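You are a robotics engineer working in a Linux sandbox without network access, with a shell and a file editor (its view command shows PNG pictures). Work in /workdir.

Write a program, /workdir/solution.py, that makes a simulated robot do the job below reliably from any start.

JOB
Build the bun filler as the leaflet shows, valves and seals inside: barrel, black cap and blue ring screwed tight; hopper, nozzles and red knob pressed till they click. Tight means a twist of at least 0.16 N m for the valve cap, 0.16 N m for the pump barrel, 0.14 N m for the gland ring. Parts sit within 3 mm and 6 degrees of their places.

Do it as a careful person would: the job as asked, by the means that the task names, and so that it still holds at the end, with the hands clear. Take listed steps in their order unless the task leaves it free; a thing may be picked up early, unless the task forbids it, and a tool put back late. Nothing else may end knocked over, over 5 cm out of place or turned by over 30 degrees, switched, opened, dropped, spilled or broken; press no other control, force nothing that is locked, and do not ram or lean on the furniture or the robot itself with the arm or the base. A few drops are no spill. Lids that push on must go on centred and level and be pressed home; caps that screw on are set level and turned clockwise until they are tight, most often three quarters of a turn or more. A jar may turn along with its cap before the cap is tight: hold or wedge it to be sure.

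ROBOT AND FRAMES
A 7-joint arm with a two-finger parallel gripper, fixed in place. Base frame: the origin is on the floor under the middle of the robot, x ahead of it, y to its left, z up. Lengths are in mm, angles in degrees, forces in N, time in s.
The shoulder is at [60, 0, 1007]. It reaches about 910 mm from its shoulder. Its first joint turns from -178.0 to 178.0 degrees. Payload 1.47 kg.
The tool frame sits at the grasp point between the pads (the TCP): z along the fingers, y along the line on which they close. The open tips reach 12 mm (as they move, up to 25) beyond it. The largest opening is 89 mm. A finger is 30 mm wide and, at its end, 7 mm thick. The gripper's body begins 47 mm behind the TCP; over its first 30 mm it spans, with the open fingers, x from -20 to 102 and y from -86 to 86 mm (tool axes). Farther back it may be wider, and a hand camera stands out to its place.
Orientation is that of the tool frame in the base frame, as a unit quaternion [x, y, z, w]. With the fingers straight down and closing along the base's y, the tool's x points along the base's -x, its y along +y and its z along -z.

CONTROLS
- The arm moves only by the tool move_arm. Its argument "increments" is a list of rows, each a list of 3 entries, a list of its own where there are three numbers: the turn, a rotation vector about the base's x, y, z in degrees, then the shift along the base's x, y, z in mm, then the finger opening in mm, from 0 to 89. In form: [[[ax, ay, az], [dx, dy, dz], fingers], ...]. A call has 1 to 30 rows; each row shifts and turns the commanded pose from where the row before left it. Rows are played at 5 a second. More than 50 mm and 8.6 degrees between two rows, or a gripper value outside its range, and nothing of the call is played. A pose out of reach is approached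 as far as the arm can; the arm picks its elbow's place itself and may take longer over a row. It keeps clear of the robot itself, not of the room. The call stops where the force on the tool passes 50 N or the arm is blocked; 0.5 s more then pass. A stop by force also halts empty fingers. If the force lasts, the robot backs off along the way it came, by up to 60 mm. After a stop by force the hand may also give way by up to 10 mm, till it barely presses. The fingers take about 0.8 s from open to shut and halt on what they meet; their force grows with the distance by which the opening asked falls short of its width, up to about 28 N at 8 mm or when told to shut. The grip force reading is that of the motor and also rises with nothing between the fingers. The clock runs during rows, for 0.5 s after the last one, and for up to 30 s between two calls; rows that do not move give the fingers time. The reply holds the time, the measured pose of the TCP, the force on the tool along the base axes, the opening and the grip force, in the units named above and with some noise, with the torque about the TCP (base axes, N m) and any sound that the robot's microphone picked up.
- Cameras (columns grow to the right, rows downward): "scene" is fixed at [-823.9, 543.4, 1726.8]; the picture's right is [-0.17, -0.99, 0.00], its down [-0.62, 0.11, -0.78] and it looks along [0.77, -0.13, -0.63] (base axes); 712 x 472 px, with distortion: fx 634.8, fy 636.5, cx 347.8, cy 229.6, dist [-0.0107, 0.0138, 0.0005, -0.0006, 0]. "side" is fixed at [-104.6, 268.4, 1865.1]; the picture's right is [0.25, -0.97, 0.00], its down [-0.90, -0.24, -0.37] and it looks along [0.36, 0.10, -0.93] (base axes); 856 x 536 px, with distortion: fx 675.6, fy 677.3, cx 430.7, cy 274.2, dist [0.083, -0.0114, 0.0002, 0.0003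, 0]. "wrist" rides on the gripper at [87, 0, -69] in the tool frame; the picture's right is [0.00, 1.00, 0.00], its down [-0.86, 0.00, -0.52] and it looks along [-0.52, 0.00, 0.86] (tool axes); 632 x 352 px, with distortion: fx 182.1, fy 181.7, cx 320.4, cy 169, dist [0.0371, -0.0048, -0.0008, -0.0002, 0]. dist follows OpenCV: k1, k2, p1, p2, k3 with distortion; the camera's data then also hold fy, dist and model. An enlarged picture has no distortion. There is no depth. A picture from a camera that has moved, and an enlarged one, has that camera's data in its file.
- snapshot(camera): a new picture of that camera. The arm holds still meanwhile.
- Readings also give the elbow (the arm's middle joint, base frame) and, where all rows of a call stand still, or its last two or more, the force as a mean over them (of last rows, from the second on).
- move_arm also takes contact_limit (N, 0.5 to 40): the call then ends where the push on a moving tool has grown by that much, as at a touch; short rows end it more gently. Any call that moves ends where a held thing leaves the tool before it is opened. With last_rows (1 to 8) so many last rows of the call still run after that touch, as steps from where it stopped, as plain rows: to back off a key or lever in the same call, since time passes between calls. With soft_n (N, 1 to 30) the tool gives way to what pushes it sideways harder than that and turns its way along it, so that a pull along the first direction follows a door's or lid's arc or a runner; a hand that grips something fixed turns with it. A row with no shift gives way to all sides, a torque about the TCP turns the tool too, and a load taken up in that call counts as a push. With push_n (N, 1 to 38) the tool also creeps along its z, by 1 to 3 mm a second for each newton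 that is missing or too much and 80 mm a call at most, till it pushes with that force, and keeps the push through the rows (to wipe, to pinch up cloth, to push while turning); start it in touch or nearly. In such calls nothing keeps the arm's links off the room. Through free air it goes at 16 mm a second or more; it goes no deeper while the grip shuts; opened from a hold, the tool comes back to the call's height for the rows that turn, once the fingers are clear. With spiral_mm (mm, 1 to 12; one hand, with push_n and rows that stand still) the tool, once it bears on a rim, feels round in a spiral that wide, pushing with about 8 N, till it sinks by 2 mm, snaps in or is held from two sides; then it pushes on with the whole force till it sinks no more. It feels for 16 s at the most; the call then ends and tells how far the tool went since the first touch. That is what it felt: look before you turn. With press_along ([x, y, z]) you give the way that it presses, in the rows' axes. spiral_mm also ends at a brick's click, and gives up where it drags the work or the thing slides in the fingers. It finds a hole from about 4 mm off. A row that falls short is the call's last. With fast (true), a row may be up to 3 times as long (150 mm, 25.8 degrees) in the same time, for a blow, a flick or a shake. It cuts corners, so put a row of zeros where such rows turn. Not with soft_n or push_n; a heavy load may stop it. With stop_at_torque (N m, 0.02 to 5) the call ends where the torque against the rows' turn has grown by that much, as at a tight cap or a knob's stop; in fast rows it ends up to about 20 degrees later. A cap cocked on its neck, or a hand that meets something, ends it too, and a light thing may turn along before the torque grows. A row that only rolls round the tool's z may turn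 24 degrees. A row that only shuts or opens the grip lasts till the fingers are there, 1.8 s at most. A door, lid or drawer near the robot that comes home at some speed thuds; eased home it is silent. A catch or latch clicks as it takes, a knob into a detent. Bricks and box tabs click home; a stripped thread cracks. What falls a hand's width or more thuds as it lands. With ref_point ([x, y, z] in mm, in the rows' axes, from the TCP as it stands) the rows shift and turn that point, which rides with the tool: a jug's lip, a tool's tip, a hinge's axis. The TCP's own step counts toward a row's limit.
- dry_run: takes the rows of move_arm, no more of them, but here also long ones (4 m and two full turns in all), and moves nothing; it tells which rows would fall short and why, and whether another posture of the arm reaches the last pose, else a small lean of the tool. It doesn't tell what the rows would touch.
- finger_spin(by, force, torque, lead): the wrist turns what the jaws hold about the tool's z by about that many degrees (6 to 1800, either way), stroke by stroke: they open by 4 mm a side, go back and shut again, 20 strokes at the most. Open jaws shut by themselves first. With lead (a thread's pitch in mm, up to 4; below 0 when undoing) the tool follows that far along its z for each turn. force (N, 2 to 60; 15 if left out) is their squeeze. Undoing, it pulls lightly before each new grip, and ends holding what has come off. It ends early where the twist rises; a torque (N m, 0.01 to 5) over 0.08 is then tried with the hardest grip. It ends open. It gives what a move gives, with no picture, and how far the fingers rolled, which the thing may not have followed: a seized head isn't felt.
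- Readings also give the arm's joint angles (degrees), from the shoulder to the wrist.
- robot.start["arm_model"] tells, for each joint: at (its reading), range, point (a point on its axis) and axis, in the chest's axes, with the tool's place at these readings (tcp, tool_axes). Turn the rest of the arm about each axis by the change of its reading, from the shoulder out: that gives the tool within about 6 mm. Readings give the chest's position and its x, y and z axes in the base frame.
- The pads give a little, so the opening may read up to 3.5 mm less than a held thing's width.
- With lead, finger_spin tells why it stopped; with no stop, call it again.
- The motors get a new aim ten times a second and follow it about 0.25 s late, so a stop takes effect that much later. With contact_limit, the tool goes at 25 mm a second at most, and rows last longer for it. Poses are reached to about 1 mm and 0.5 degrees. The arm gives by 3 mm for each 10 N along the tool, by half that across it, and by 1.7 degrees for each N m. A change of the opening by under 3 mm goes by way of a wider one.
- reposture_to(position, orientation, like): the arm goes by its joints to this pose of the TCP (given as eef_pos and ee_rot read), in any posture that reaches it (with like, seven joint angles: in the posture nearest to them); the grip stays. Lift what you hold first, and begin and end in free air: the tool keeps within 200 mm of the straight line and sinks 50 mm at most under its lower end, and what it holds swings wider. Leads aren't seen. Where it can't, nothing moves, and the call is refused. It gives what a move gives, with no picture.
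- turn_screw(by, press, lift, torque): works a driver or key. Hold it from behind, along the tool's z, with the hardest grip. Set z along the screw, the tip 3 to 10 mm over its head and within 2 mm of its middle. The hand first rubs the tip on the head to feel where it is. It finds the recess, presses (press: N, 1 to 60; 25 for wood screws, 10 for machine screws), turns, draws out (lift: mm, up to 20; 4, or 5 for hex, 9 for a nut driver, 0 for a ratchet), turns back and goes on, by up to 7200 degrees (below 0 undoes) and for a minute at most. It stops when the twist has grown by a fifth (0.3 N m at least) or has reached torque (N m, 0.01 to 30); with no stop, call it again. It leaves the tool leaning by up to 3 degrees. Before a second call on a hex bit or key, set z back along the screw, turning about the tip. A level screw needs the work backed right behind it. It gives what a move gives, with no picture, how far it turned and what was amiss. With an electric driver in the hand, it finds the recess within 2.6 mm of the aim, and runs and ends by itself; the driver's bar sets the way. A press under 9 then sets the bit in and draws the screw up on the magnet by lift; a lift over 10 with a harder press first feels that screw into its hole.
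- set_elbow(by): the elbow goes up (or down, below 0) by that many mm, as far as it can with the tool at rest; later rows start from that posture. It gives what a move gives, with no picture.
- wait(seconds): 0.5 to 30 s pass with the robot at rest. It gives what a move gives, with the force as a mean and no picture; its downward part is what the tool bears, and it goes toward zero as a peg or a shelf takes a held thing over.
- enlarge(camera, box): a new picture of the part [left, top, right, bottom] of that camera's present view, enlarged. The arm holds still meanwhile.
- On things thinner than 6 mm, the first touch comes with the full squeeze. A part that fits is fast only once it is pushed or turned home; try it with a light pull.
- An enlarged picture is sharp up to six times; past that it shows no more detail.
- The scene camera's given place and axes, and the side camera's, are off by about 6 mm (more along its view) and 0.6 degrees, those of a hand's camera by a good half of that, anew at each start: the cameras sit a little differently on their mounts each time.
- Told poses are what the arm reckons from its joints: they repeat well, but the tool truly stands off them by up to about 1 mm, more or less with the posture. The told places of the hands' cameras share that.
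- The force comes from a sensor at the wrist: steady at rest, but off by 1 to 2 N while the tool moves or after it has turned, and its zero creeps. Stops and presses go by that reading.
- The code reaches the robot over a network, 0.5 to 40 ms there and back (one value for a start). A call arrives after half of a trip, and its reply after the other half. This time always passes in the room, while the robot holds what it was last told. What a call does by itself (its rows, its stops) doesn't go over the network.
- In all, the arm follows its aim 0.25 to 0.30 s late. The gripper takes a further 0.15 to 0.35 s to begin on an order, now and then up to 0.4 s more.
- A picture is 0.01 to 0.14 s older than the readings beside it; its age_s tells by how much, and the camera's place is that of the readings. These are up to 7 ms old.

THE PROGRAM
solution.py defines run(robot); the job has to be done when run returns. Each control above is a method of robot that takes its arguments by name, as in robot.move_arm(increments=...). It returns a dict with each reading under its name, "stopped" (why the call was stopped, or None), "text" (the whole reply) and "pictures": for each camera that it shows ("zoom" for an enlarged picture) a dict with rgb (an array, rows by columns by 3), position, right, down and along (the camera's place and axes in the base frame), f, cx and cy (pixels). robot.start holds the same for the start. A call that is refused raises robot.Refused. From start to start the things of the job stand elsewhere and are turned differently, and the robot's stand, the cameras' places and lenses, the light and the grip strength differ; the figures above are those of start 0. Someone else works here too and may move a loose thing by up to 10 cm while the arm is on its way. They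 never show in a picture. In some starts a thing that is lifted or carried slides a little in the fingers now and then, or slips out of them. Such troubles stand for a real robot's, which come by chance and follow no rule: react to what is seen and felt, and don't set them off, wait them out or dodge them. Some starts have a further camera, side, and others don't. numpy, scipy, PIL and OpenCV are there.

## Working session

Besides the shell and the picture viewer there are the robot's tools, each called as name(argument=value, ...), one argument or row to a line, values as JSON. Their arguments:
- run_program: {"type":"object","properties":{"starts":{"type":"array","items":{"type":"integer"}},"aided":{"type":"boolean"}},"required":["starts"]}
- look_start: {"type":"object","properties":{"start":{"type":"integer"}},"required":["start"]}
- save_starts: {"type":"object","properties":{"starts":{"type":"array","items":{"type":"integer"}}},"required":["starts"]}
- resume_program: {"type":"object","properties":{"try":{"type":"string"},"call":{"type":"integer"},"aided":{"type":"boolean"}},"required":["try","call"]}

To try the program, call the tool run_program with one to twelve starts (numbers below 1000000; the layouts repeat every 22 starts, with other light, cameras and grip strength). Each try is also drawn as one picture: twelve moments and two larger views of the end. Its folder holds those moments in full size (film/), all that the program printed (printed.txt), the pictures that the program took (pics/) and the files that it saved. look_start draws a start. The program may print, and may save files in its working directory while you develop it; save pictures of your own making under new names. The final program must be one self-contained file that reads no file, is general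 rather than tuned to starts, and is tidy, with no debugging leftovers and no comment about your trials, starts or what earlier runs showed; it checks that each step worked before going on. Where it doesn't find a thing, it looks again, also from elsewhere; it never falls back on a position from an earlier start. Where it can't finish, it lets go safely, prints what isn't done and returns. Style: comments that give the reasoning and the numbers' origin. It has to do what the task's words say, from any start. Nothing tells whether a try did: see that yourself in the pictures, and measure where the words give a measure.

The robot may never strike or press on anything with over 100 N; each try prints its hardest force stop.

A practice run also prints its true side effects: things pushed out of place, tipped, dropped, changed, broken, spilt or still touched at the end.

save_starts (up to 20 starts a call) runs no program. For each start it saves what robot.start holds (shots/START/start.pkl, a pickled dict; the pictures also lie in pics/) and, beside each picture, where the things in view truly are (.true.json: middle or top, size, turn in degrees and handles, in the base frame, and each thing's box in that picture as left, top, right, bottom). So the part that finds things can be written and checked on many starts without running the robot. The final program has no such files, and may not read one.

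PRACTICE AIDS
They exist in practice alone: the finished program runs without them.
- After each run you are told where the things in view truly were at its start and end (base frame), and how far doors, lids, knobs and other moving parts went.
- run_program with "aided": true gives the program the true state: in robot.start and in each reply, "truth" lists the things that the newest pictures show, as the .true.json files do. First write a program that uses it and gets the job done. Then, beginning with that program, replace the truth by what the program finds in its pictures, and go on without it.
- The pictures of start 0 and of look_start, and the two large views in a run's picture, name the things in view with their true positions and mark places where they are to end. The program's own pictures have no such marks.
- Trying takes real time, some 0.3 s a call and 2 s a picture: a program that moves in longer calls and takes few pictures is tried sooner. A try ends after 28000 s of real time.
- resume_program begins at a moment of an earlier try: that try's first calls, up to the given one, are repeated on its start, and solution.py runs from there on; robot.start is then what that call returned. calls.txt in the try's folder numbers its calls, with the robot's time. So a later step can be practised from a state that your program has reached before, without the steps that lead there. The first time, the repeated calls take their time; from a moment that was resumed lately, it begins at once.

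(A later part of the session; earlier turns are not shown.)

```bash
cd /workdir && cat src/h_handler.py
```

```text
# ----------------------------------------------------------------------------------------
# Getting about, looking, and handling parts.
# ----------------------------------------------------------------------------------------

CRUISE = TABLE + 150  # hand and load travel above the tallest loose part, wherever it is moved
SEEN = 0.4  # from close by, a thing that is there shows at least this share of its edges
SLIDE = 27.0  # the longest hold is 31 mm, so a part can slide this far and still be held


class Handler:
    """Finds things with the hand camera, and takes, carries and sets down parts."""

    def __init__(self, robot):
        self.robot, self.arm, self.room = robot, Arm(robot), Room()
        self.planner = Planner(self.arm, self.room)
        self.lens = robot.start["pictures"]["wrist"]
        # The camera's told place and the TCP's differ by a fixed shift; all here goes by the TCP's.
        self.offset = self.lens["position"] - (self.arm.tool @ CAMERA)[:3, 3]
        self.mount = np.zeros(7)
        self.surveys = 0
        self.held = self.grasp = None  # the part in the fingers, and how it was to be held
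        self.gripped = self.in_hand = None  # its pose in the tool frame: at first, and as last seen

    # Travelling

    def outline(self, tool):
        """Points all over the hand and its load with the tool at a pose."""
        points = hand_points(round(self.arm.width))
        if self.held:  # with the 20 mm that a route keeps anyway, this allows for any slide
            points = np.vstack([points, apply(self.in_hand, self.held.kind.skin[::3]) - 10 * tool[2, :3]])
        return apply(tool, points)

    def clearance(self, tool, enough=30):
        return self.room.clearance(self.outline(tool), [self.held], enough)

    def raised(self, tool, height):
        """The pose over this one with hand and load that high, drawn in as reach demands."""
        lift = max(height - self.outline(tool)[:, 2].min(), 0) * UP
        frames = [shifted(tool, lift - pull * level(to_polar(tool)[0]))
                  for pull in (0, 10, 25, 50, -25, 80, -50, 120, -100)]
        return next((frame for frame in frames if self.arm.posture(frame)), frames[0])

    def routes(self, goal):
        """Ways from here, over all things, to a pose above the goal; the lowest come first."""
        start = self.arm.tool
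        for strict, detour in product((True, False), (False, True)):
            for height in np.arange(CRUISE, OVERHEAD, 30):
                first, last = self.raised(start, height), self.raised(goal, height)
                # The detour has the fingers straight down at half reach, where the arm is at ease.
                azimuth, _, z, heading, *_ = (to_polar(first) + to_polar(last)) / 2
                middle = from_polar([azimuth, 540, z, heading, 0, 0]) if detour else first
                route = [first] + polar_path(first, middle) * detour + polar_path(middle, last)
                legs = polar_path(start, first) + polar_path(goal, last)
                if (all(self.clearance(frame, 20) >= 20 for frame in route)
                        and not (strict and any(self.clearance(frame, 1) < 1 for frame in legs))
                        and not (strict and any(self.arm.posture(frame) is None for frame in route))):
                    yield route
                    break

    def travel_over(self, goal):
        for second_thought in (False, True):
            self.untangle(second_thought)
            for route in self.routes(goal):
                if self.arm.can_follow(route + [goal]):
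                    self.arm.move(route)
                    self.arm.raise_elbow()
                    return
        self.planner.refused.append(goal)
        raise Mishap("the arm has no way to where it should go")

    def approach(self, goal):
        """Moves in among the things, slowly and ready to stop at a touch. Whether it got there."""
        arm, back = self.arm, (self.arm.tool - goal)[:3, 3]
        # Stopped from full speed the hand would run on a little, so the last rows grow shorter.
        frames = [shifted(goal, left * unit(back)) for left in (4, 1, 0) if left <= norm(back)]
        return not arm.play(arm.rows(frames, 5) + [arm.row()], contact_limit=6)

    def come_down(self, goal):
        if not self.approach(goal):
            raise Mishap("the hand has met something on its way down")

    def untangle(self, anyway):
        """Puts the arm in its plain posture if the shoulder or the wrist has turned over."""
        arm = self.arm
        _, _, shoulder, _, forearm, wrist, roll = arm.reading["joint angles"]
        if anyway or abs(shoulder) > 100 or abs(forearm) > 120 or wrist < 0:
            # On its way by the joints the tool may sink by 50 mm.
            unwound = arm.tool @ pose(rotation=turn((np.clip(roll, -140, 140) - roll) * UP))
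            arm.play(arm.rows([self.raised(unwound, height) for height in (CRUISE, OVERHEAD + 20)]))
            azimuth, _, height, *_ = to_polar(arm.tool)
            if height > OVERHEAD:
                arm.reposture(from_polar([azimuth, 500, height, 0, 0, 0]))

    # Looking

    def photograph(self, box):
        data = self.robot.enlarge(camera="wrist", box=[float(side) for side in box])["pictures"]["zoom"]
        axes = Rotation.from_matrix(np.stack([data["right"], data["down"], data["along"]], 1))
        told = pose(data["position"] - self.offset, axes.as_matrix())
        screens = [Thing(hand_in_view(round(self.arm.width)), told @ inverse(CAMERA))]
        if self.held:
            screens.append(Thing(self.held.kind, screens[0].frame @ self.in_hand))
        return Picture(data, told, self.mount, screens)

    def zoom(self, points, margin=12):
        """A picture just large enough for the points and a margin; six times is the sharpest."""
        q = apply(inverse(self.arm.tool @ CAMERA), points)
        scale = self.lens["f"] / np.maximum(q[:, 2:], 20)
        low, high = ((q[:, :2] - margin) * scale).min(0), ((q[:, :2] + margin) * scale).max(0)
        size = np.array(self.lens["rgb"].shape[1::-1])
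        half = size / 2 * np.clip(((high - low) / size).max(), 1 / 6, 1)
        centre = np.clip((low + high) / 2 + [self.lens["cx"], self.lens["cy"]], half, size - half)
        return self.photograph([*(centre - half), *(centre + half)])

    def viewpoint(self, target, sideways, lean, heading=0):
        """A free tool pose that has the target in the upper part of the view, or None."""
        axes = from_polar([azimuth_of(target - SHOULDER), 0, 0, heading, 0, -lean])
        for distance in (270, 310, 360):
            tool = shifted(axes, target - apply(axes @ CAMERA, distance * unit([sideways, -0.35, 1])))
            if self.outline(tool)[:, 2].min() >= CRUISE and self.arm.posture(tool) and self.clearance(tool) >= 30:
                return tool
        return None

    def look_at(self, thing, margins=(12,)):
        """Pictures of a thing from the two places that show most of it from well apart."""
        points = apply(thing.frame, thing.kind.skin[::len(thing.kind.skin) // 150 + 1])
        views = []
        for sideways, lean in product((-0.45, 0, 0.45), (0, 14, -14, 28, -28, 42)):
            tool = self.viewpoint(thing.middle, sideways, lean)
            if tool is not None:
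                eye = (tool @ CAMERA)[:3, 3]
                share = in_sight(points, eye, self.room.others(thing, self.held)).mean() + 0.01
                worth = share / (1 + self.planner.strain(tool) + abs(lean) / 150)
                views.append((worth, tool, eye - thing.middle))
        if not views:
            raise Mishap(f"the camera can't get a view of the {thing.kind.name}")
        pair = max(product(views, views), key=lambda two: two[0][0] * two[1][0]
                   * (1 + min(angle_between(two[0][2], two[1][2]), 40)))
        pictures = []
        for _, tool, _ in sorted(pair, key=lambda view: norm(view[1] - self.arm.tool)):
            self.travel_over(tool)
            pictures += [self.zoom(points, margin) for margin in margins]
        return pictures

    def survey(self, azimuth):
        """Pictures of the whole table along three arcs; each further survey looks from between them."""
        size = np.array(self.lens["rgb"].shape[1::-1])
        shift = wrap(self.surveys * 137) / 180
        self.surveys += 1
        pictures = []
        # Radius, lean, half the arc and number of pictures: they overlap by half and cover the
        # arm's reach. The box is the part of the view above the fingers, enlarged twice.
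        for radius, lean, arc, count in ((460, -12, 50, 5), (560, 8, -63, 8), (620, 30, 56, 8)):
            for angle in azimuth + 10 * shift + np.linspace(-arc, arc, count):
                self.travel_over(from_polar([angle, radius, OVERHEAD, 0, 0, -lean - 8 * shift]))
                pictures.append(self.photograph([*size * (0.27, 0.06), *size * (0.745, 0.535)]))
        return pictures

    def table_azimuth(self):
        """Where, within reach, the scene camera sees wood at the table's height."""
        scene = self.robot.start["pictures"]["scene"]
        told = pose(scene["position"], np.stack([scene["right"], scene["down"], scene["along"]], 1))
        picture = Picture(scene, told, np.zeros(7), [])
        ways = np.array([radius * level(azimuth) for radius in range(500, 800, 50) for azimuth in range(-120, 121, 2)])
        points = ways + [*SHOULDER[:2], TABLE]
        wood = picture.inside(picture.project(points)[0]) & picture.shows("wood", points)
        return azimuth_of(ways[wood].sum(0))

    def get_to_know_room(self):
        """Finds the base, calibrates the camera on it, and finds everything else."""
        room = self.room
        self.untangle(True)
        for turned in (0, 40, -40):
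            pictures = self.survey(self.table_azimuth() + turned)
            room.find_table(pictures)
            room.base = room.find_fixture(BASE, pictures)
            if room.base:
                break
        else:
            raise Mishap("the base is nowhere to be seen")
        self.calibrate(pictures)
        for kind in (LEAFLET, FITTINGS_BOARD, PARTS_BOARD):
            room.furniture += filter(None, [room.find_fixture(kind, pictures)])
        # Only views with the wrist rolled tell a shift of the camera from one of the base.
        rolled = []
        for heading, sideways in ((-125, 0), (-60, 0.4), (60, -0.4), (125, 0)):
            views = (self.viewpoint(room.base.middle, sideways, lean, heading) for lean in (0, 14, 28, 42))
            for tool in islice((tool for tool in views if tool is not None), 1):
                self.travel_over(tool)
                rolled.append(self.zoom(apply(room.base.frame, BASE.skin), 0))
        self.calibrate(pictures + rolled)
        for thing in room.furniture:
            thing.frame = fit(thing, pictures, freedom((3, 3, 0), (0, 0, 1))).frame
        for kind, count in PARTS.items():
            room.loose += room.find_parts(kind, count, pictures)

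    def calibrate(self, pictures):
        """Fits the camera's mount, which is said to be off by some 4 mm and 0.4 degrees."""
        self.room.base = fit(self.room.base, pictures, freedom((5, 5, 0.7), (0, 0, 2)), blur=8,
                             mount_slack=np.array([4, 4, 6, 0.4, 0.4, 0.4, 0.3]))

    def follow_base(self, pictures, slack):
        """Refines the base's pose by the pictures. Whether it is still about where it was."""
        room = self.room
        seen = fit(room.base, pictures, freedom((slack, slack, 0), (0, 0, slack / 4)), room.others(self.held), 2 * slack)
        if seen.score > SEEN:
            room.base.frame = seen.frame
        return seen.score > SEEN

    def find_base_again(self):
        print("The base isn't where it was; looking for it.")
        room, base = self.room, self.room.base
        found = room.find_fixture(base.kind, self.look_at(base, margins=(110,)), centre=base.middle, radius=200)
        found = found or room.find_fixture(base.kind, self.survey(to_polar(base.frame)[0]))
        if not found:
            raise Mishap("the base is nowhere to be seen")
        base.frame = shifted(found.frame, (base.foot - found.foot) * UP)

    def inspect(self, part, frames=()):
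        """Looks closely at a part, where it was or in the given other poses. Whether it is there."""
        pictures = self.look_at(part, margins=(12, 150))
        close, wide = pictures[::2], pictures[1::2]
        if norm(part.middle - self.room.base.middle) < BASE.radius:
            self.follow_base(pictures, 1)

        def fitted(frame, slack=3):
            free = freedom((slack, slack, slack), (3 * slack, 3 * slack, 0), frame[:3, :3])
            return fit(Thing(part.kind, frame), close, free, self.room.others(part), slack + 1)

        over = turned_about(part.kind.middle, turn([0, 180, 0]))
        fits = [fitted(frame) for frame in [part.frame] + (list(frames) or [squared_up(part.frame) @ over])]
        if max(thing.score for thing in fits) < CONVINCING:  # it may be askew or pushed a little
            for way in map(level, range(0, 360, 60)):
                askew = turned_about(part.foot + part.kind.girth * way, turn(15 * np.cross(UP, way)))
                fits += [fitted(askew @ frame, 6) for frame in [part.frame] + list(frames)[-1:]]
                fits += [fitted(shifted(part.frame, 9 * way), 6)]
        # The pose that it was taken to have gives way only to a clearly better one.
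        seen = max(fits, key=lambda thing: thing.score + 0.03 * (thing is fits[0]))
        if seen.score < SEEN:
            return False
        if part.kind is SEAL and seen.axis[2] < 0:  # it is the same either way up
            seen.frame = seen.frame @ over
        part.frame, part.score = seen.frame, seen.score
        self.room.bed(part)
        self.check_neighbours(part, wide)
        return True

    def check_neighbours(self, part, pictures):
        """Finds anew those loose parts round this one that someone has moved."""
        room = self.room
        for thing in [thing for thing in room.loose if thing is not part]:
            others = room.others(thing)
            points = apply(thing.frame, thing.kind.skin[::7])
            clear = [picture for picture in pictures if picture.sees(points, others).mean() > 0.8]
            if clear and fit(thing, clear, freedom((2, 2, 1)), others, blur=2).score < 0.35:
                room.loose.remove(thing)
                found = room.find_parts(thing.kind, 1, pictures, centre=thing.middle, radius=150)
                # If it isn't found now, it is looked for when its turn comes.
                room.loose += [other for other in found if other.score > CONVINCING]

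    def find(self, kind, frames=lambda part: ()):
        """A loose part of a kind, just seen from close by, or None. frames: what else its pose may be."""
        room, ghosts, surveys = self.room, [], 0
        while True:
            part = next((thing for thing in room.loose if thing.kind is kind), None)
            if part and self.inspect(part, frames(part)):
                return part
            if part:
                room.loose.remove(part)
                ghosts.append(part)
            if ghosts == [part]:
                print(f"The {kind.name} isn't where it was; looking for it.")
                pictures = self.look_at(part, margins=(170,))
                room.loose[:0] = room.find_parts(kind, 1, pictures, centre=part.middle, radius=250)
            elif not part and surveys < 3:
                surveys += 1
                room.loose[:0] = room.find_parts(kind, 1, self.survey(to_polar(room.base.frame)[0]), ghosts[1:])
            elif not part:
                return None

    # Handling

    def take(self, part, grasp, access):
        """Grips a part, after a last look from just above it."""
        arm, tool = self.arm, access.tool
        arm.opening = access.opening
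        self.travel_over(backed_off(tool))
        self.come_down(backed_off(tool))
        skin = apply(part.frame, part.kind.skin)
        picture = self.zoom(skin)
        if picture.sees(skin[::5], self.room.others(part)).mean() > 0.2:  # else a neighbour hides it
            seen = fit(part, [picture], freedom((1.5, 1.5, 0.3)), self.room.things, blur=2)
            if seen.score < SEEN - 0.1:
                raise Mishap(f"the {part.kind.name} has been moved")
            tool, part.frame = shifted(tool, seen.foot - part.foot), seen.frame
        self.come_down(tool)
        arm.settle(tool)
        arm.set_fingers(grasp.width - part.kind.squeeze)
        if not max(grasp.width - 4.5, arm.opening + 1) < arm.width < grasp.width + 3:
            self.let_go(access.opening)
            raise Mishap(f"the fingers didn't close on the {part.kind.name}")
        # The pads square the part up and centre it between them.
        self.in_hand = inverse(arm.tool) @ part.frame
        pinched = np.array([0, 0, tip_reach(grasp.width) - 5])
        squared = swing(self.in_hand[:3, 2], self.in_hand[:3, 2] * [1, 0, 1])
        self.in_hand = turned_about(pinched, squared) @ self.in_hand
        self.in_hand[1, 3] = inverse(grasp.frame)[1, 3]
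        self.held, self.grasp, self.gripped = part, grasp, self.in_hand
        self.room.loose.sort(key=lambda thing: thing is not part)

    def has_hold(self):
        return bool(self.held) and self.arm.width > max(self.grasp.width - 6, self.arm.opening + 0.7)

    def lift(self):
        """Lifts the held part off; the limit is the hopper's weight and the sensor's error, twice."""
        arm, name, rest = self.arm, self.held.kind.name, self.arm.tool
        stopped = arm.play(arm.rows([shifted(rest, 25 * UP)], 5), contact_limit=10)
        if not self.has_hold():
            raise Mishap(f"the {name} slipped out")
        if stopped:
            arm.play(arm.rows([rest], 2), contact_limit=6)
            self.let_go(self.grasp.width + 8)
            raise Mishap(f"the {name} is caught on something")

    def check_hold(self, also=np.zeros((0, 3))):
        """Sees how the part sits in the fingers. Returns the picture, which also shows the points."""
        part = self.held
        if not self.has_hold():
            raise Mishap(f"the {part.kind.name} slipped out")
        picture = self.zoom(np.vstack([apply(self.arm.tool @ self.in_hand, part.kind.skin), also]), 16)
        hand, load = picture.screens
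        picture.screens = [hand]
        # Between flat pads a part can slide two ways and swivel; pinched by its wall it also sags.
        sag = 3 if abs(self.in_hand[1, 3]) > 20 else 0.5
        slack = freedom((1.5, sag / 2, 1.5), (sag, 3, sag), hand.frame[:3, :3])
        seen = fit(load, [picture], slack, blur=2)
        # Slid along itself a long part still matches half its edges, so every slide is tried.
        pinched = apply(hand.frame, [0, 0, tip_reach(self.grasp.width) - 5])
        slips = [turned_about(pinched, turn(angle * hand.frame[:3, 1])) @ shifted(hand.frame @ self.gripped, -way * UP)
                 for way in np.arange(0, min(part.kind.height, SLIDE), 5) for angle in (0, 9, -9, 18, -18)]
        slipped = max((fit(Thing(part.kind, frame), [picture], 2 * slack, blur=3) for frame in slips),
                      key=lambda thing: thing.score)
        if slipped.score > seen.score + 0.07:
            seen = slipped
        self.in_hand, part.score = inverse(hand.frame) @ seen.frame, seen.score
        picture.screens = [hand, seen]
        return picture

    def tool_for(self, tool, frame):
        """The pose nearest to this one that gives the held part the foot and the axis of a frame."""
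        part = tool @ self.in_hand
        tool = turned_about(part[:3, 3], swing(part[:3, 2], frame[:3, 2])) @ tool
        return shifted(tool, frame[:3, 3] - part[:3, 3])

    def lower(self, goal, limit, unloaded, stride=2.0):
        """Lowers the tool to a pose, stride by stride, until it bears limit newtons or a catch takes.

        A stride adds 6 N at the most, since the arm gives 3 mm for 10 N. Under a load it also
        gives sideways, so each stride steers back over the goal; but where a bore or a peg
        pushes the part aside, the goal yields. Returns how far short of the goal it ended.
        """
        arm, goal, caught = self.arm, goal[:3, 3], self.arm.caught
        yielded = np.zeros(3)
        for _ in range(int((arm.tool[2, 3] - goal[2] + limit) / stride) + 3):
            *side, push = arm.force - unloaded
            if arm.tool[2, 3] - goal[2] < 0.4 or push > limit or arm.caught > caught or not self.has_hold():
                break
            give = 0.1 * unit([*side, 0]) * max(norm(side) - 1 - 0.08 * push, 0)  # beyond the sensor's error
            yielded = np.clip(yielded + give, -2.5, 2.5)
            way = goal + yielded - arm.tool[:3, 3]
            arm.nudge(give + [*(0.5 * way[:2]), max(min(way[2], -0.8), -stride)])
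        if not self.has_hold():
            raise Mishap(f"the {self.held.kind.name} slipped out")
        return arm.tool[2, 3] - goal[2]

    def ease(self, unloaded):
        """Takes the push off, so that the hand doesn't spring when it opens."""
        for _ in range(5):
            load = self.arm.force - unloaded
            if norm(load) > 2.5:
                self.arm.nudge(load * [0.1, 0.1, 0.3])

    def let_go(self, opening):
        """Opens the fingers and draws them back."""
        if self.held:
            self.held.frame = self.arm.tool @ self.in_hand
        self.held = None
        self.arm.set_fingers(opening)
        self.arm.move([backed_off(self.arm.tool)], step=8)

    def set_down(self, access):
        """Sets the held part down on a free spot, by feel: it is let go wherever it touches."""
        part, above = self.held, shifted(access.tool, (SLIDE + 8) * UP)
        self.travel_over(above)
        if self.approach(above):
            self.check_hold()
            tool = self.tool_for(access.tool, access.part.frame)
            if self.room.clearance(apply(tool, hand_points(access.opening)), [part]) < 2 or not self.arm.posture(tool):
                tool = access.tool  # it has swivelled too far to be put right; it is taken anew afterwards
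            gap = apply(tool @ self.in_hand, part.kind.skin)[:, 2].min() - self.room.ground(access.part.middle[None])[0]
            if self.approach(shifted(tool, (4 - gap) * UP)):
                self.lower(shifted(tool, (-3 - gap) * UP), 1.5, self.arm.force, 1)
        self.let_go(access.opening)
```

```bash
cd /workdir && cat src/a_head.py src/g_steps.py
```

```text
"""Builds the bun filler."""

import re
from collections import namedtuple
from contextlib import suppress
from functools import lru_cache
from itertools import islice, product

import cv2
import numpy as np
from scipy.spatial import ConvexHull, cKDTree
from scipy.spatial.transform import Rotation

# ----------------------------------------------------------------------------------------
# Geometry. Lengths are mm, angles degrees, poses 4 x 4 matrices.
# ----------------------------------------------------------------------------------------

UP = np.array([0.0, 0.0, 1.0])
norm = np.linalg.norm


def unit(v):
    v = np.asarray(v, float)
    return v / np.maximum(norm(v, axis=-1, keepdims=True), 1e-12)


def wrap(angle):
    return (angle + 180.0) % 360.0 - 180.0


def level(azimuth):
    """The horizontal unit vector of that azimuth."""
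    return np.array([np.cos(np.radians(azimuth)), np.sin(np.radians(azimuth)), 0.0])


def azimuth_of(v):
    return float(np.degrees(np.arctan2(v[1], v[0])))


def angle_between(a, b):
    return float(np.degrees(np.arccos(np.clip(unit(a) @ unit(b), -1, 1))))


def turn(vector):
    """Rotation matrix of a rotation vector."""
    return cv2.Rodrigues(np.radians(np.asarray(vector, float)))[0]


def turn_vector(matrix):
    return Rotation.from_matrix(matrix[:3, :3]).as_rotvec(degrees=True)


def swing(a, b):
    """The least rotation that takes direction a to direction b."""
    return turn(unit(np.cross(a, b)) * angle_between(a, b))


def pose(position=(0, 0, 0), rotation=None):
    result = np.eye(4)
    result[:3, 3] = position
    if rotation is not None:
        result[:3, :3] = rotation
    return result


def inverse(frame):
    return pose(-frame[:3, :3].T @ frame[:3, 3], frame[:3, :3].T)


def apply(frame, points):
    return np.asarray(points, float) @ frame[:3, :3].T + frame[:3, 3]


def shifted(frame, shift):
    return pose(frame[:3, 3] + shift, frame[:3, :3])


def turned_about(point, rotation):
    """The motion that turns things about a point."""
    return pose(point - rotation @ point, rotation)


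def within_hull(corners, points, margin=0.0):
    """Which points lie, seen from above, inside the convex hull of the corners or a margin round it."""
    sides = ConvexHull(corners[:, :2]).equations
    return np.all([points[:, :2] @ side[:2] + side[2] < margin for side in sides], 0)


class Lathe:
    """A solid of revolution about an upright axis, given by its section as (radius, height)."""

    def __init__(self, section, at=(0, 0)):
        self.section = np.array(section, float)
        self.at = np.array([at[0], at[1], 0.0])

    def lines(self, eye, spacing):
        """Points and tangents of its circular edges and of its outline as seen from the eye."""
        eye = eye - self.at
        points, tangents = [], []
        for r, z in self.section[self.section[:, 0] > 0]:
            a = np.linspace(0, 2 * np.pi, max(8, int(2 * np.pi * r / spacing)), endpoint=False)
            points.append(np.stack([r * np.cos(a), r * np.sin(a), np.full(len(a), z)], 1))
            tangents.append(np.stack([-np.sin(a), np.cos(a), 0 * a], 1))
        for (r0, z0), (r1, z1) in zip(self.section, np.roll(self.section, -1, 0)):
            if z1 - z0 < 2:
                continue
            # A cone's outline runs where its tangent plane passes through the eye.
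            cosine = (r0 + (r1 - r0) * (eye[2] - z0) / (z1 - z0)) / max(norm(eye[:2]), 1e-6)
            if abs(cosine) >= 1:
                continue
            count = max(1, int((z1 - z0) / spacing))
            s = (np.arange(count)[:, None] + 0.5) / count
            for side in (-1, 1):
                out = level(azimuth_of(eye) + side * np.degrees(np.arccos(cosine)))
                start, end = r0 * out + z0 * UP, r1 * out + z1 * UP
                points.append(start + s * (end - start))
                tangents.append(np.tile(unit(end - start), (count, 1)))
        return np.vstack(points) + self.at, np.vstack(tangents)

    def hides(self, points, rays):
        """Whether the solid lies across each ray (unit length, from a point toward the eye)."""
        p = (points - self.at)[:, None, :]
        d = rays[:, None, :]
        (r0, z0), (r1, z1) = self.section.T, np.roll(self.section, -1, 0).T
        dr, dz = r1 - r0, np.where(z1 == z0, 1e-3, z1 - z0)
        # Each piece of the section sweeps the cone r dz = r0 dz + dr (z - z0).
        m, n = r0 * dz + dr * (p[..., 2] - z0), dr * d[..., 2]
        a = dz ** 2 * (d[..., :2] ** 2).sum(-1) - n * n + 1e-15
        b = dz ** 2 * (p[..., :2] * d[..., :2]).sum(-1) - m * n
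        c = dz ** 2 * (p[..., :2] ** 2).sum(-1) - m * m
        square = b * b - a * c
        hidden = np.zeros(len(points), bool)
        for sign in (-1, 1):
            t = (-b + sign * np.sqrt(np.maximum(square, 0))) / a
            s = (p[..., 2] + t * d[..., 2] - z0) / dz
            hidden |= ((square > 0) & (t > 0.3) & (s >= 0) & (s <= 1)).any(1)
        return hidden

    def skin(self, spacing):
        """Points all over its surface."""
        points = []
        for a, b in zip(self.section, np.roll(self.section, -1, 0)):
            for r, z in np.linspace(a, b, int(norm(b - a) / spacing) + 1, endpoint=False):
                t = np.linspace(0, 2 * np.pi, int(2 * np.pi * r / spacing) + 1, endpoint=False)
                points.append(np.stack([r * np.cos(t), r * np.sin(t), np.full(len(t), z)], 1))
        return np.vstack(points) + self.at

    def distance(self, points):
        """Distance of points from the solid, below 0 inside."""
        p = np.stack([norm((points - self.at)[:, :2], axis=1), points[:, 2]], 1)[:, None] - self.section
        side = np.roll(self.section, -1, 0) - self.section
        along = np.clip((p * side).sum(2) / (side * side).sum(1), 0, 1)
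        gap = norm(p - along[..., None] * side, axis=2).min(1)
        # From inside, a way straight outward crosses the section's outline an odd number of times.
        s = p[..., 1] / np.where(side[:, 1] == 0, 1e-9, side[:, 1])
        crossed = ((p[..., 1] >= 0) != (p[..., 1] >= side[:, 1])) & (s * side[:, 0] > p[..., 0])
        return np.where(crossed.sum(1) % 2, -gap, gap)


class Box:
    """A block between two corners; it answers the same questions as a Lathe."""

    def __init__(self, low, high):
        self.low, self.high = np.minimum(low, high) * 1.0, np.maximum(low, high) * 1.0

    def lines(self, eye, spacing):
        points, tangents = [], []
        size = self.high - self.low
        for k in range(3):
            count = max(1, int(size[k] / spacing))
            s = (np.arange(count) + 0.5) / count
            for i, j in ((0, 0), (0, 1), (1, 0), (1, 1)):
                points.append(self.low + size * np.roll(np.stack([s, 0 * s + i, 0 * s + j], 1), k, 1))
                tangents.append(np.tile(np.eye(3)[k], (count, 1)))
        return np.vstack(points), np.vstack(tangents)

    def hides(self, points, rays):
        rays = np.where(np.abs(rays) < 1e-9, 1e-9, rays)
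        a, b = (self.low - points) / rays, (self.high - points) / rays
        return np.maximum(a, b).min(1) - np.maximum(np.minimum(a, b).max(1), 0) > 0.3

    def skin(self, spacing):
        axes = [np.linspace(a, b, int((b - a) / spacing) + 2) for a, b in zip(self.low, self.high)]
        grid = np.stack(np.meshgrid(*axes), -1).reshape(-1, 3)
        return grid[((grid == self.low) | (grid == self.high)).any(1)]

    def distance(self, points):
        d = np.maximum(self.low - points, points - self.high)
        return norm(np.maximum(d, 0), axis=1) + np.minimum(d.max(1), 0)


def hidden_by(solids, points, eye):
    rays = unit(eye - points)
    hidden = np.zeros(len(points), bool)
    for solid in solids:
        hidden |= solid.hides(points, rays)
    return hidden


def visible_lines(solids, eye, spacing):
    """The edges of a shape (a list of solids) that the eye sees, all in the shape's frame."""
    points, tangents = map(np.vstack, zip(*(solid.lines(eye, spacing) for solid in solids)))
    seen = ~hidden_by(solids, points, eye)
    return points[seen], tangents[seen]


# ----------------------------------------------------------------------------------------
# The leaflet's steps, in its order. Heights are those of the part's foot over the table:
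# entry, where it meets what it goes onto; rest, down to where the hand lowers it freely;
# seat, where it ends. The fingers don't fit into the sockets, so the inlet valve and the
# seals are let go with the tips on the rim and slide down the last centimetre in the bore.
# ----------------------------------------------------------------------------------------

Step = namedtuple("Step", "name kind port entry rest seat fixing")
STEPS = [
    Step("inlet valve", VALVE, INLET, 72, 48, 38, "drop"),
    Step("outlet valve", VALVE, OUTLET, 62, 38.5, 38, "drop"),
    Step("black cap", CAP, OUTLET, 74, 60, 52, "screw"),
    Step("hopper seal", SEAL, INLET, 74, 72.3, 56, "drop"),
    Step("barrel seal", SEAL, PUMP, 54, 54.3, 38, "drop"),
    Step("barrel", BARREL, PUMP, 54, 50, 44, "screw"),
    Step("piston", PISTON, PUMP, 134, 44.5, 44, "drop"),
    Step("blue ring", GLAND, PUMP, 169, 130, 124, "screw"),
    Step("red knob", KNOB, PUMP, 169, 165, 160, "click"),
    Step("hopper", HOPPER, INLET, 74, 68, 62, "click"),
    Step("lid", LID, INLET, 172, 166, 164, "press"),
    Step("first nozzle", NOZZLE, SPIGOTS[0], 42, 37, 30, "click"),
    Step("second nozzle", NOZZLE, SPIGOTS[1], 42, 37, 30, "click"),
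]
```

```bash
cd /workdir && cat src/f_plan.py src/i_build.py
```

```text
# ----------------------------------------------------------------------------------------
# Planning how to hold a part, so that the hand fits both where it is and where it is to go.
# ----------------------------------------------------------------------------------------

BACK_OFF = 45.0  # the hand comes and goes along its fingers over this length
CLEAR = 2.9  # the least distance that the hand keeps from all that it doesn't grip
PITCHES = (0, 3, 6, -6, 12, -12, 20, -20, 30, -30, 40, -40, 50, 60, 68, 90, 110, 125, 135)

Grasp = namedtuple("Grasp", "cost pitch width frame")  # frame: the tool in the part's frame
Access = namedtuple("Access", "cost tool opening part")  # how the open hand gets at a part
Plan = namedtuple("Plan", "grasp take put")

# Taken by its flange, a lying hopper would swing mouth down. In these grasps, from the foot's
# side, the pads' edges also bear on its cone, 23 mm from the flange, and prop it.
FLANGE = 44.6
CRADLES = [Grasp(20 + k, pitch, FLANGE,
                 pose(12.7 * UP, pointing_down(0, pitch)) @ pose((8, 0, past - tip_reach(FLANGE))))
           for k, (pitch, past) in enumerate(((105, 14), (100, 10), (95, 7.5)))]


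@lru_cache(maxsize=None)
def grasps(kind):
    """The ways to hold a part with the fingers closing square to its axis, the firmest first."""
    ways = CRADLES * (kind is HOPPER)
    for pitch, (low, high, widths, side, handicap) in product(PITCHES, kind.holds):
        heights, widths = np.linspace(low, high, 30), np.linspace(*np.broadcast_to(widths, 2), 30)
        rotation, options = pointing_down(0, pitch), []
        corners = np.array([[-16, 0, 0], [16, 0, 0]]) @ rotation.T
        onward, centred = np.copysign(1, pitch), abs(corners[0, 0])
        lying = resting(kind, *(kind.lying or (90, kind.girth)), 0) @ pose(rotation=turn(90 * onward * UP))
        # A grasp is set by how far down the part the tips' corners reach and how far past its
        # axis. The ground limits the first where the part stands, the second where it lies.
        for bottom in np.unique([-4, 1, 2.2, low / 2, low, low + 3, (low + high) / 2]):
            at_axis = np.array([-onward * centred, side, bottom - corners[:, 2].min()])
            deepest = (apply(lying, at_axis + corners)[:, 2].min() - 1.7) * (abs(pitch) >= 30)
            for past in np.unique([min(deepest, 7), min(deepest, 12), 7, 12, 20, 30, centred, 1.6 * centred]):
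                tips = at_axis + [onward * past, 0, 0]
                x, _, z = ((np.outer(heights, UP) + [0, side, 0] - tips) @ rotation).T
                held = (abs(x) < 15) & (z < 0.01) & (z > -35)
                firmness = min(held.mean() * (high - low) / min(high - low, 18), 1)
                if past < 4 or firmness < 0.45 or bottom < low and abs(pitch) < 20:
                    continue
                width = widths[held].max()
                frame = pose(tips, rotation) @ pose((0, 0, -tip_reach(width)))
                hand = apply(frame, hand_points(round(width + 2.4)))
                if kind.solids[0].distance(hand[kind.bounds.distance(hand) < 1]).min(initial=1) > 0.6:
                    cost = (handicap + abs(pitch) / 10 + 4 * (1 - firmness) + abs(x[held].mean()) / 12
                            + abs(bottom - low) / 30)
                    marks = [cost, -bottom, min(past - deepest, 1)]
                    options.append((marks, Grasp(cost, pitch, width, frame)))
        kept = []  # a grasp is of no use if another is as good in all three respects
        for marks, grasp in sorted(options, key=lambda option: option[0]):
            if not any(np.all(np.less_equal(other, marks)) for other in kept):
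                kept.append(marks)
                ways.append(grasp)
    return sorted(ways, key=lambda grasp: grasp.cost)


def suits(grasp, fixing):
    """Whether a part can be mounted in a grasp. To screw, the wrist must roll about its axis."""
    if fixing == "screw":
        return grasp.pitch == 0 and abs(grasp.frame[0, 3]) < 0.1
    return abs(grasp.pitch) <= 30


def steady(grasp, part):
    """Whether a grasp holds a part against its weight. Only the hopper is heavy enough to swing."""
    cradled = any(grasp is cradle for cradle in CRADLES)
    return grasp.width != FLANGE or cradled == (part.axis[2] < 0.95)


def backed_off(tool, by=BACK_OFF):
    return tool @ pose((0, 0, -by))


def squared_up(frame):
    """A round part's frame, turned about its own axis so that its y is level."""
    axis = frame[:3, 2]
    y = unit(np.cross(axis, frame[:3, 3] - SHOULDER) if abs(axis[2]) > 0.9999 else np.cross(UP, axis))
    return pose(frame[:3, 3], np.stack([np.cross(y, axis), y, axis], 1))


class Planner:
    """Chooses grasps that the arm can reach and for which the hand has room."""

    def __init__(self, arm, room):
        self.arm, self.room = arm, room
        self.refused = []  # poses to which the robot found no way

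    def strain(self, tool):
        """How awkward a pose is for the arm; infinite where it can't get there."""
        posture = self.arm.posture(tool)
        if posture is None or any(norm((tool - other)[:3, 3]) < 60 and norm(turn_vector(tool @ inverse(other))) < 25
                                  for other in self.refused):
            return np.inf
        joints, points = posture
        # The forearm and the wrist's housing are up to 85 mm thick about their axes.
        if self.room.clearance(np.linspace(points[3], points[4], 4), enough=85) < 85:
            return np.inf
        # With the upper arm leaning back the shoulder spins round; near the end of the roll
        # the elbow swings out.
        return max(8 - joints[1], 0) / 40 + abs(joints[6]) / 150 + max(abs(joints[6]) - 140, 0) / 15

    def access(self, part, grasp, left_out):
        """The best turn about a part's axis at which the open hand can come to a grasp, or None."""
        best = None
        tools = [squared_up(part.frame) @ pose(rotation=turn(roll * UP)) @ grasp.frame
                 for roll in range(0, 360, 10) if steady(grasp, part)]
        rolls = [abs(to_polar(tool)[3]) / 150 + abs(tool[2, 1]) * 3 for tool in tools]
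        for least, tool in sorted(zip(rolls, tools), key=lambda pair: pair[0]):
            if best and least >= best.cost:
                break
            if tool[2, 2] > -0.3 or self.room.clearance(apply(tool, hand_points(round(grasp.width))), left_out, 4) < CLEAR:
                continue
            strain = self.strain(backed_off(tool))
            if np.isinf(strain) or np.isinf(self.strain(tool)):
                continue
            way = [backed_off(tool, by) for by in (0, 12, 28, BACK_OFF)]
            way += [shifted(tool, 30 * UP), shifted(way[-1], 40 * UP), shifted(way[-1], 90 * UP)]
            tips = apply(tool, [[0, 0, tip_reach(grasp.width) - 5]])
            blind = not in_sight(tips, (way[3] @ CAMERA)[:3, 3], self.room.others(*left_out))[0]
            for gap in (8, 4):
                opening = round(grasp.width + 2 * gap)
                cost = strain + blind + abs(tool[2, 1]) * 3 + (8 - gap) / 8
                for frame in way:
                    clearance = self.room.clearance(apply(frame, hand_points(opening)), left_out, 12)
                    cost += (12 - clearance) / 20
                    if clearance < CLEAR or best and cost >= best.cost:
                        break
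                else:
                    best = Access(cost, tool, opening, part)
        return best

    def transfer(self, part, goals, allowed=lambda grasp: True):
        """The best way to take a part and put it in one of the poses, or None."""
        best, least = None, np.inf
        for grasp in filter(allowed, grasps(part.kind)):
            if grasp.cost > least or best and grasp.cost > best.grasp.cost + 0.75:
                break
            take = self.access(part, grasp, [part])
            for goal in goals if take else ():
                put = self.access(Thing(part.kind, goal), grasp, [part])
                if put and grasp.cost + take.cost + put.cost < least:
                    best, least = Plan(grasp, take, put), grasp.cost + take.cost + put.cost
                    break
        return best

    def to_seat(self, part, seated, fixing):
        """The way from where a part is straight to its place on the filler, or None."""
        plan = self.transfer(part, [seated.frame], lambda grasp: suits(grasp, fixing))
        return plan if plan and self.fits_at(seated, plan.grasp, fixing, [part]) else None

    def fits_at(self, seated, grasp, fixing, left_out):
        """Whether the hand has room to mount a part; to screw it, it must have room all round."""
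        put = self.access(seated, grasp, left_out)
        return put and all(
            self.room.clearance(apply(put.tool @ pose(rotation=turn(roll * UP)), hand_points(put.opening)),
                                left_out, 4) > CLEAR for roll in range(0, 360 * (fixing == "screw"), 15))

    def hindrances(self, part, seated, fixing):
        """What to move when a part can't go straight to its seat, the most promising first."""
        def neighbours(thing):
            gaps = {other: norm((other.middle - thing.middle)[:2]) - other.kind.girth
                    for other in self.room.loose if other is not part}
            return [other for other in sorted(gaps, key=gaps.get) if gaps[other] < 110][:2]

        if any(self.fits_at(seated, grasp, fixing, [part]) for grasp in grasps(part.kind) if suits(grasp, fixing)):
            return [part] + neighbours(part)
        return neighbours(seated)

    def aside(self, part):
        """The way to stand a part on a free spot or, failing that, to lay it down handier there."""
        spots = self.room.free_spots(part)
        plan = self.transfer(part, [pose(spot) for spot in spots], lambda grasp: grasp.pitch < 90)
        if plan or not part.kind.lying:
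            return plan
        # With its top more or less toward the robot it is the easiest to stand up from there.
        goals = (shifted(resting(part.kind, *part.kind.lying, azimuth_of(spot - SHOULDER) + 90 + skew), spot)
                 for spot in spots for skew in (70, -70, 100, -100, 30, -30))
        handy = (goal for goal in goals
                 if self.room.clearance(apply(goal, part.kind.skin) + 3 * UP, [part], 3) > 1
                 and any(self.access(Thing(part.kind, goal), grasp, [part])
                         for grasp in grasps(part.kind) if 30 <= grasp.pitch < 90))
        return self.transfer(part, list(islice(handy, 10)))


# ----------------------------------------------------------------------------------------
# The job.
# ----------------------------------------------------------------------------------------

TIGHT = 0.28  # N m: near twice what is asked, since a thread loses 0.01 N m for each degree back
HARDEST_PRESS = 24.0  # the catches take under 15 N; at about 30 N a part slides in the fingers
LIGHT_PRESS = 8.0


def catches_before(step):
    """How many catches have to hold when a step begins."""
    return sum(other.fixing == "click" for other in STEPS[:STEPS.index(step)])


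def catches_after(step):
    return catches_before(step) + (step.fixing == "click")


class Builder(Handler):
    """Does the leaflet's steps."""

    def place(self, step, height):
        """Where the step's part belongs, with its foot at a height."""
        return self.room.base.frame @ pose((*step.port, height))

    def lowest(self, step):
        """The part as low as the hand may have to take it; 3 mm allow for errors."""
        return Thing(step.kind, self.place(step, step.rest if step.fixing == "drop" else step.seat - 3))

    def misfit(self, part, step):
        """How far a part is beside and above its place, by its upper half, and its tilt."""
        upper = np.outer([0.5, 1], part.kind.height * UP)  # the foot is often hidden
        offsets = apply(part.frame, upper) - apply(self.place(step, step.seat), upper)
        return norm(offsets[:, :2], axis=1).min(), offsets[1, 2], angle_between(part.axis, UP)

    def hover(self, step):
        """Brings the held part over its port, following the base if that has been moved."""
        for _ in range(3):
            put = self.planner.access(self.lowest(step), self.grasp, [self.held])
            if not put:
                break
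            self.travel_over(shifted(put.tool, self.place(step, step.entry + SLIDE + 8)[:3, 3] - put.part.foot))
            self.check_hold()
            if self.follow_base([self.zoom(apply(self.room.base.frame, self.room.base.kind.skin), 0)], 2):
                return put
            self.find_base_again()
        raise Mishap(f"the {step.name} can't be brought over its place")

    def line_up(self, step, put):
        """Holds the part just over its port, by a picture that shows both."""
        self.come_down(self.tool_for(put.tool, self.place(step, step.entry + 14)))
        port = apply(self.place(step, step.entry), Box((-30, -30, -30), (30, 30, 0)).skin(60))
        self.follow_base([self.check_hold(port)], 0.7)
        self.come_down(self.tool_for(put.tool, self.place(step, step.entry + 9)))

    def insert(self, step):
        """Lowers the held part into or onto its port, as far as it goes freely."""
        arm, put = self.arm, self.hover(step)
        for feel_round in (False, True, True):
            self.line_up(step, put)
            unloaded, goal = arm.force, self.tool_for(put.tool, self.place(step, step.rest))
            short = self.lower(goal, 4, unloaded)
            if short > 2.5 and feel_round and step.kind is not SEAL:  # a seal is held too lightly
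                arm.play([arm.row()] * 5, push_n=8, spiral_mm=4)
                short = self.lower(pose([*arm.tool[:2, 3], goal[2, 3]]), 4, unloaded)
            if short < 2.5 or arm.caught > catches_before(step):
                return put, unloaded
            print(f"The {step.name} stopped {short:.0f} mm short.")
            self.ease(unloaded)
            arm.move([shifted(arm.tool, (step.entry + 14 - step.rest - short) * UP)], step=3)
        raise Mishap(f"the {step.name} doesn't go in")

    def press(self, step, unloaded):
        """Presses the held part home."""
        arm = self.arm
        # The lid has no catch, but pressing it also closes the hopper's if that has let go.
        force = HARDEST_PRESS if arm.caught < catches_after(step) else LIGHT_PRESS
        home = self.tool_for(arm.tool, self.place(step, step.seat))[2, 3]
        self.lower(pose([*arm.tool[:2, 3], home - 6]), force, unloaded, 1.2)
        self.ease(unloaded)
        if step.fixing == "click" and arm.caught < catches_after(step) and arm.tool[2, 3] < home + 2.5:
            arm.caught += self.resists_pull(unloaded)

    def resists_pull(self, unloaded):
        """Tries a catch that wasn't heard with 4 N; the weakest lets go at 8 N."""
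        arm, rest = self.arm, self.arm.tool
        for _ in range(8):
            if unloaded[2] - arm.force[2] < 4 and arm.tool[2, 3] < rest[2, 3] + 2:
                arm.nudge(0.8 * UP)
        resists = unloaded[2] - arm.force[2] >= 4
        self.lower(rest, 2, unloaded, 1)
        self.ease(unloaded)
        return resists

    def screw(self, step, unloaded, again):
        """Turns the held part clockwise until it is tight. Whether it got so."""
        arm = self.arm
        self.lower(shifted(arm.tool, -3 * UP), 2, unloaded, 1)
        self.ease(unloaded)
        self.held.frame, self.held = self.place(step, step.seat), None
        if again:  # it may be cocked on its thread
            arm.spin(by=-360, force=25, torque=2 * TIGHT, lead=-2)
        for _ in range(4):  # the threads are three turns long
            axis = self.place(step, arm.tool[2, 3] - self.room.base.foot[2])
            square = pose(axis[:3, 3], swing(arm.tool[:3, 2], -UP) @ arm.tool[:3, :3])
            if norm((square - arm.tool)[:3, 3]) > 1.5 or angle_between(arm.tool[:3, 2], -UP) > 1.5:
                arm.set_fingers(max(arm.opening, self.grasp.width + 8))
                arm.settle(square)
            tight = arm.spin(by=720, force=25, torque=TIGHT, lead=2)
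            if arm.reading["stopped"]:
                return tight
        return False

    def mount_part(self, part, step, plan, on_port):
        """Takes a part, puts it in its place and makes it fast. False if its thread didn't get tight."""
        self.take(part, plan.grasp, plan.take)
        access, unloaded, tight = plan.take, self.arm.force, True
        if not on_port:
            self.lift()
            access, unloaded = self.insert(step)
        if step.fixing == "screw":
            tight = self.screw(step, unloaded, on_port)
        elif step.fixing == "drop":
            self.ease(unloaded)
        else:
            self.press(step, unloaded)
        self.let_go(access.opening)
        part.frame = self.place(step, step.seat)
        return tight

    def make_room(self, part, step):
        """Sets a part down more handily or, where the hand has no room, moves a neighbour away."""
        for thing in self.planner.hindrances(part, self.lowest(step), step.fixing):
            plan = (thing is part or self.inspect(thing)) and self.planner.aside(thing)
            if plan:
                self.take(thing, plan.grasp, plan.take)
                self.lift()
                self.set_down(plan.put)
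                self.room.loose.sort(key=lambda other: other is not part)
                return
        raise Mishap(f"the hand can't get at the {part.kind.name}")

    def recover(self):
        """After a mishap: sets down what is still held, and gets the open hand out of the way."""
        arm, part = self.arm, self.held
        if self.has_hold():
            spots = [Thing(part.kind, pose(spot)) for spot in self.room.free_spots(part)]
            for place in spots + [Thing(part.kind, part.frame)]:
                put = self.planner.access(place, self.grasp, [part])
                if put:
                    self.set_down(put)
                    return
            self.approach(shifted(arm.tool, (TABLE - arm.tool[2, 3]) * UP))  # onto whatever is below
        self.let_go(max(arm.width + 12, arm.opening))
        arm.note(self.robot.wait(seconds=3))  # it has fallen, and may still roll
        part.frame = pose([*part.middle[:2], self.room.ground(part.middle[None])[0]])

    def do(self, step):
        """Works on a step until the pictures show its part seated. Whether they do."""
        def heights(part):
            near = self.misfit(part, step)[0] < 20
            return [self.place(step, height) for height in np.linspace(step.seat, step.entry, 4)] * bool(near)

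        arm, room, tight, on_port = self.arm, self.room, step.fixing != "screw", False
        for _ in range(12):
            try:
                if self.held:
                    self.recover()
                part = self.find(step.kind, heights)
                if not part:
                    print(f"No {step.kind.name} is to be seen.")
                    break
                beside, above, tilt = self.misfit(part, step)
                if tight and arm.caught >= catches_after(step) and max(beside, abs(above)) < 3 and tilt < 6:
                    room.loose.remove(part)
                    room.base.kind = room.base.kind.plus(step.kind, step.port, step.seat)
                    return True
                # A part that sits on its port but isn't home gets one more go from there.
                on_port = not on_port and step.fixing != "drop" and beside < 3 and tilt < 6
                tight, arm.caught = step.fixing != "screw", min(arm.caught, catches_before(step))
                plan = self.planner.to_seat(part, self.lowest(step), step.fixing)
                if plan:
                    tight = self.mount_part(part, step, plan, on_port)
                else:
                    self.make_room(part, step)
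            except (Mishap, self.robot.Refused) as trouble:
                print(f"At the {step.name}: {trouble}.")
        return False

    def withdraw(self):
        """Leaves the hand empty, open and well above the table."""
        for _ in range(3):
            with suppress(Mishap):
                if self.held:
                    self.recover()
        self.travel_over(from_polar([to_polar(self.arm.tool)[0], 500, OVERHEAD, 0, 0, 0]))
        self.arm.set_fingers(WIDE)


def run(robot):
    builder, left = Builder(robot), list(STEPS)
    try:
        builder.get_to_know_room()
        while left and builder.do(left[0]):
            left.pop(0)
    except (Mishap, robot.Refused) as trouble:
        print(f"Giving up: {trouble}.")
    try:
        builder.withdraw()
    except (Mishap, robot.Refused) as trouble:
        print(f"The hand isn't clear: {trouble}.")
    print(f"Not done: {', '.join(step.name for step in left)}." if left else "The bun filler is built.")
```

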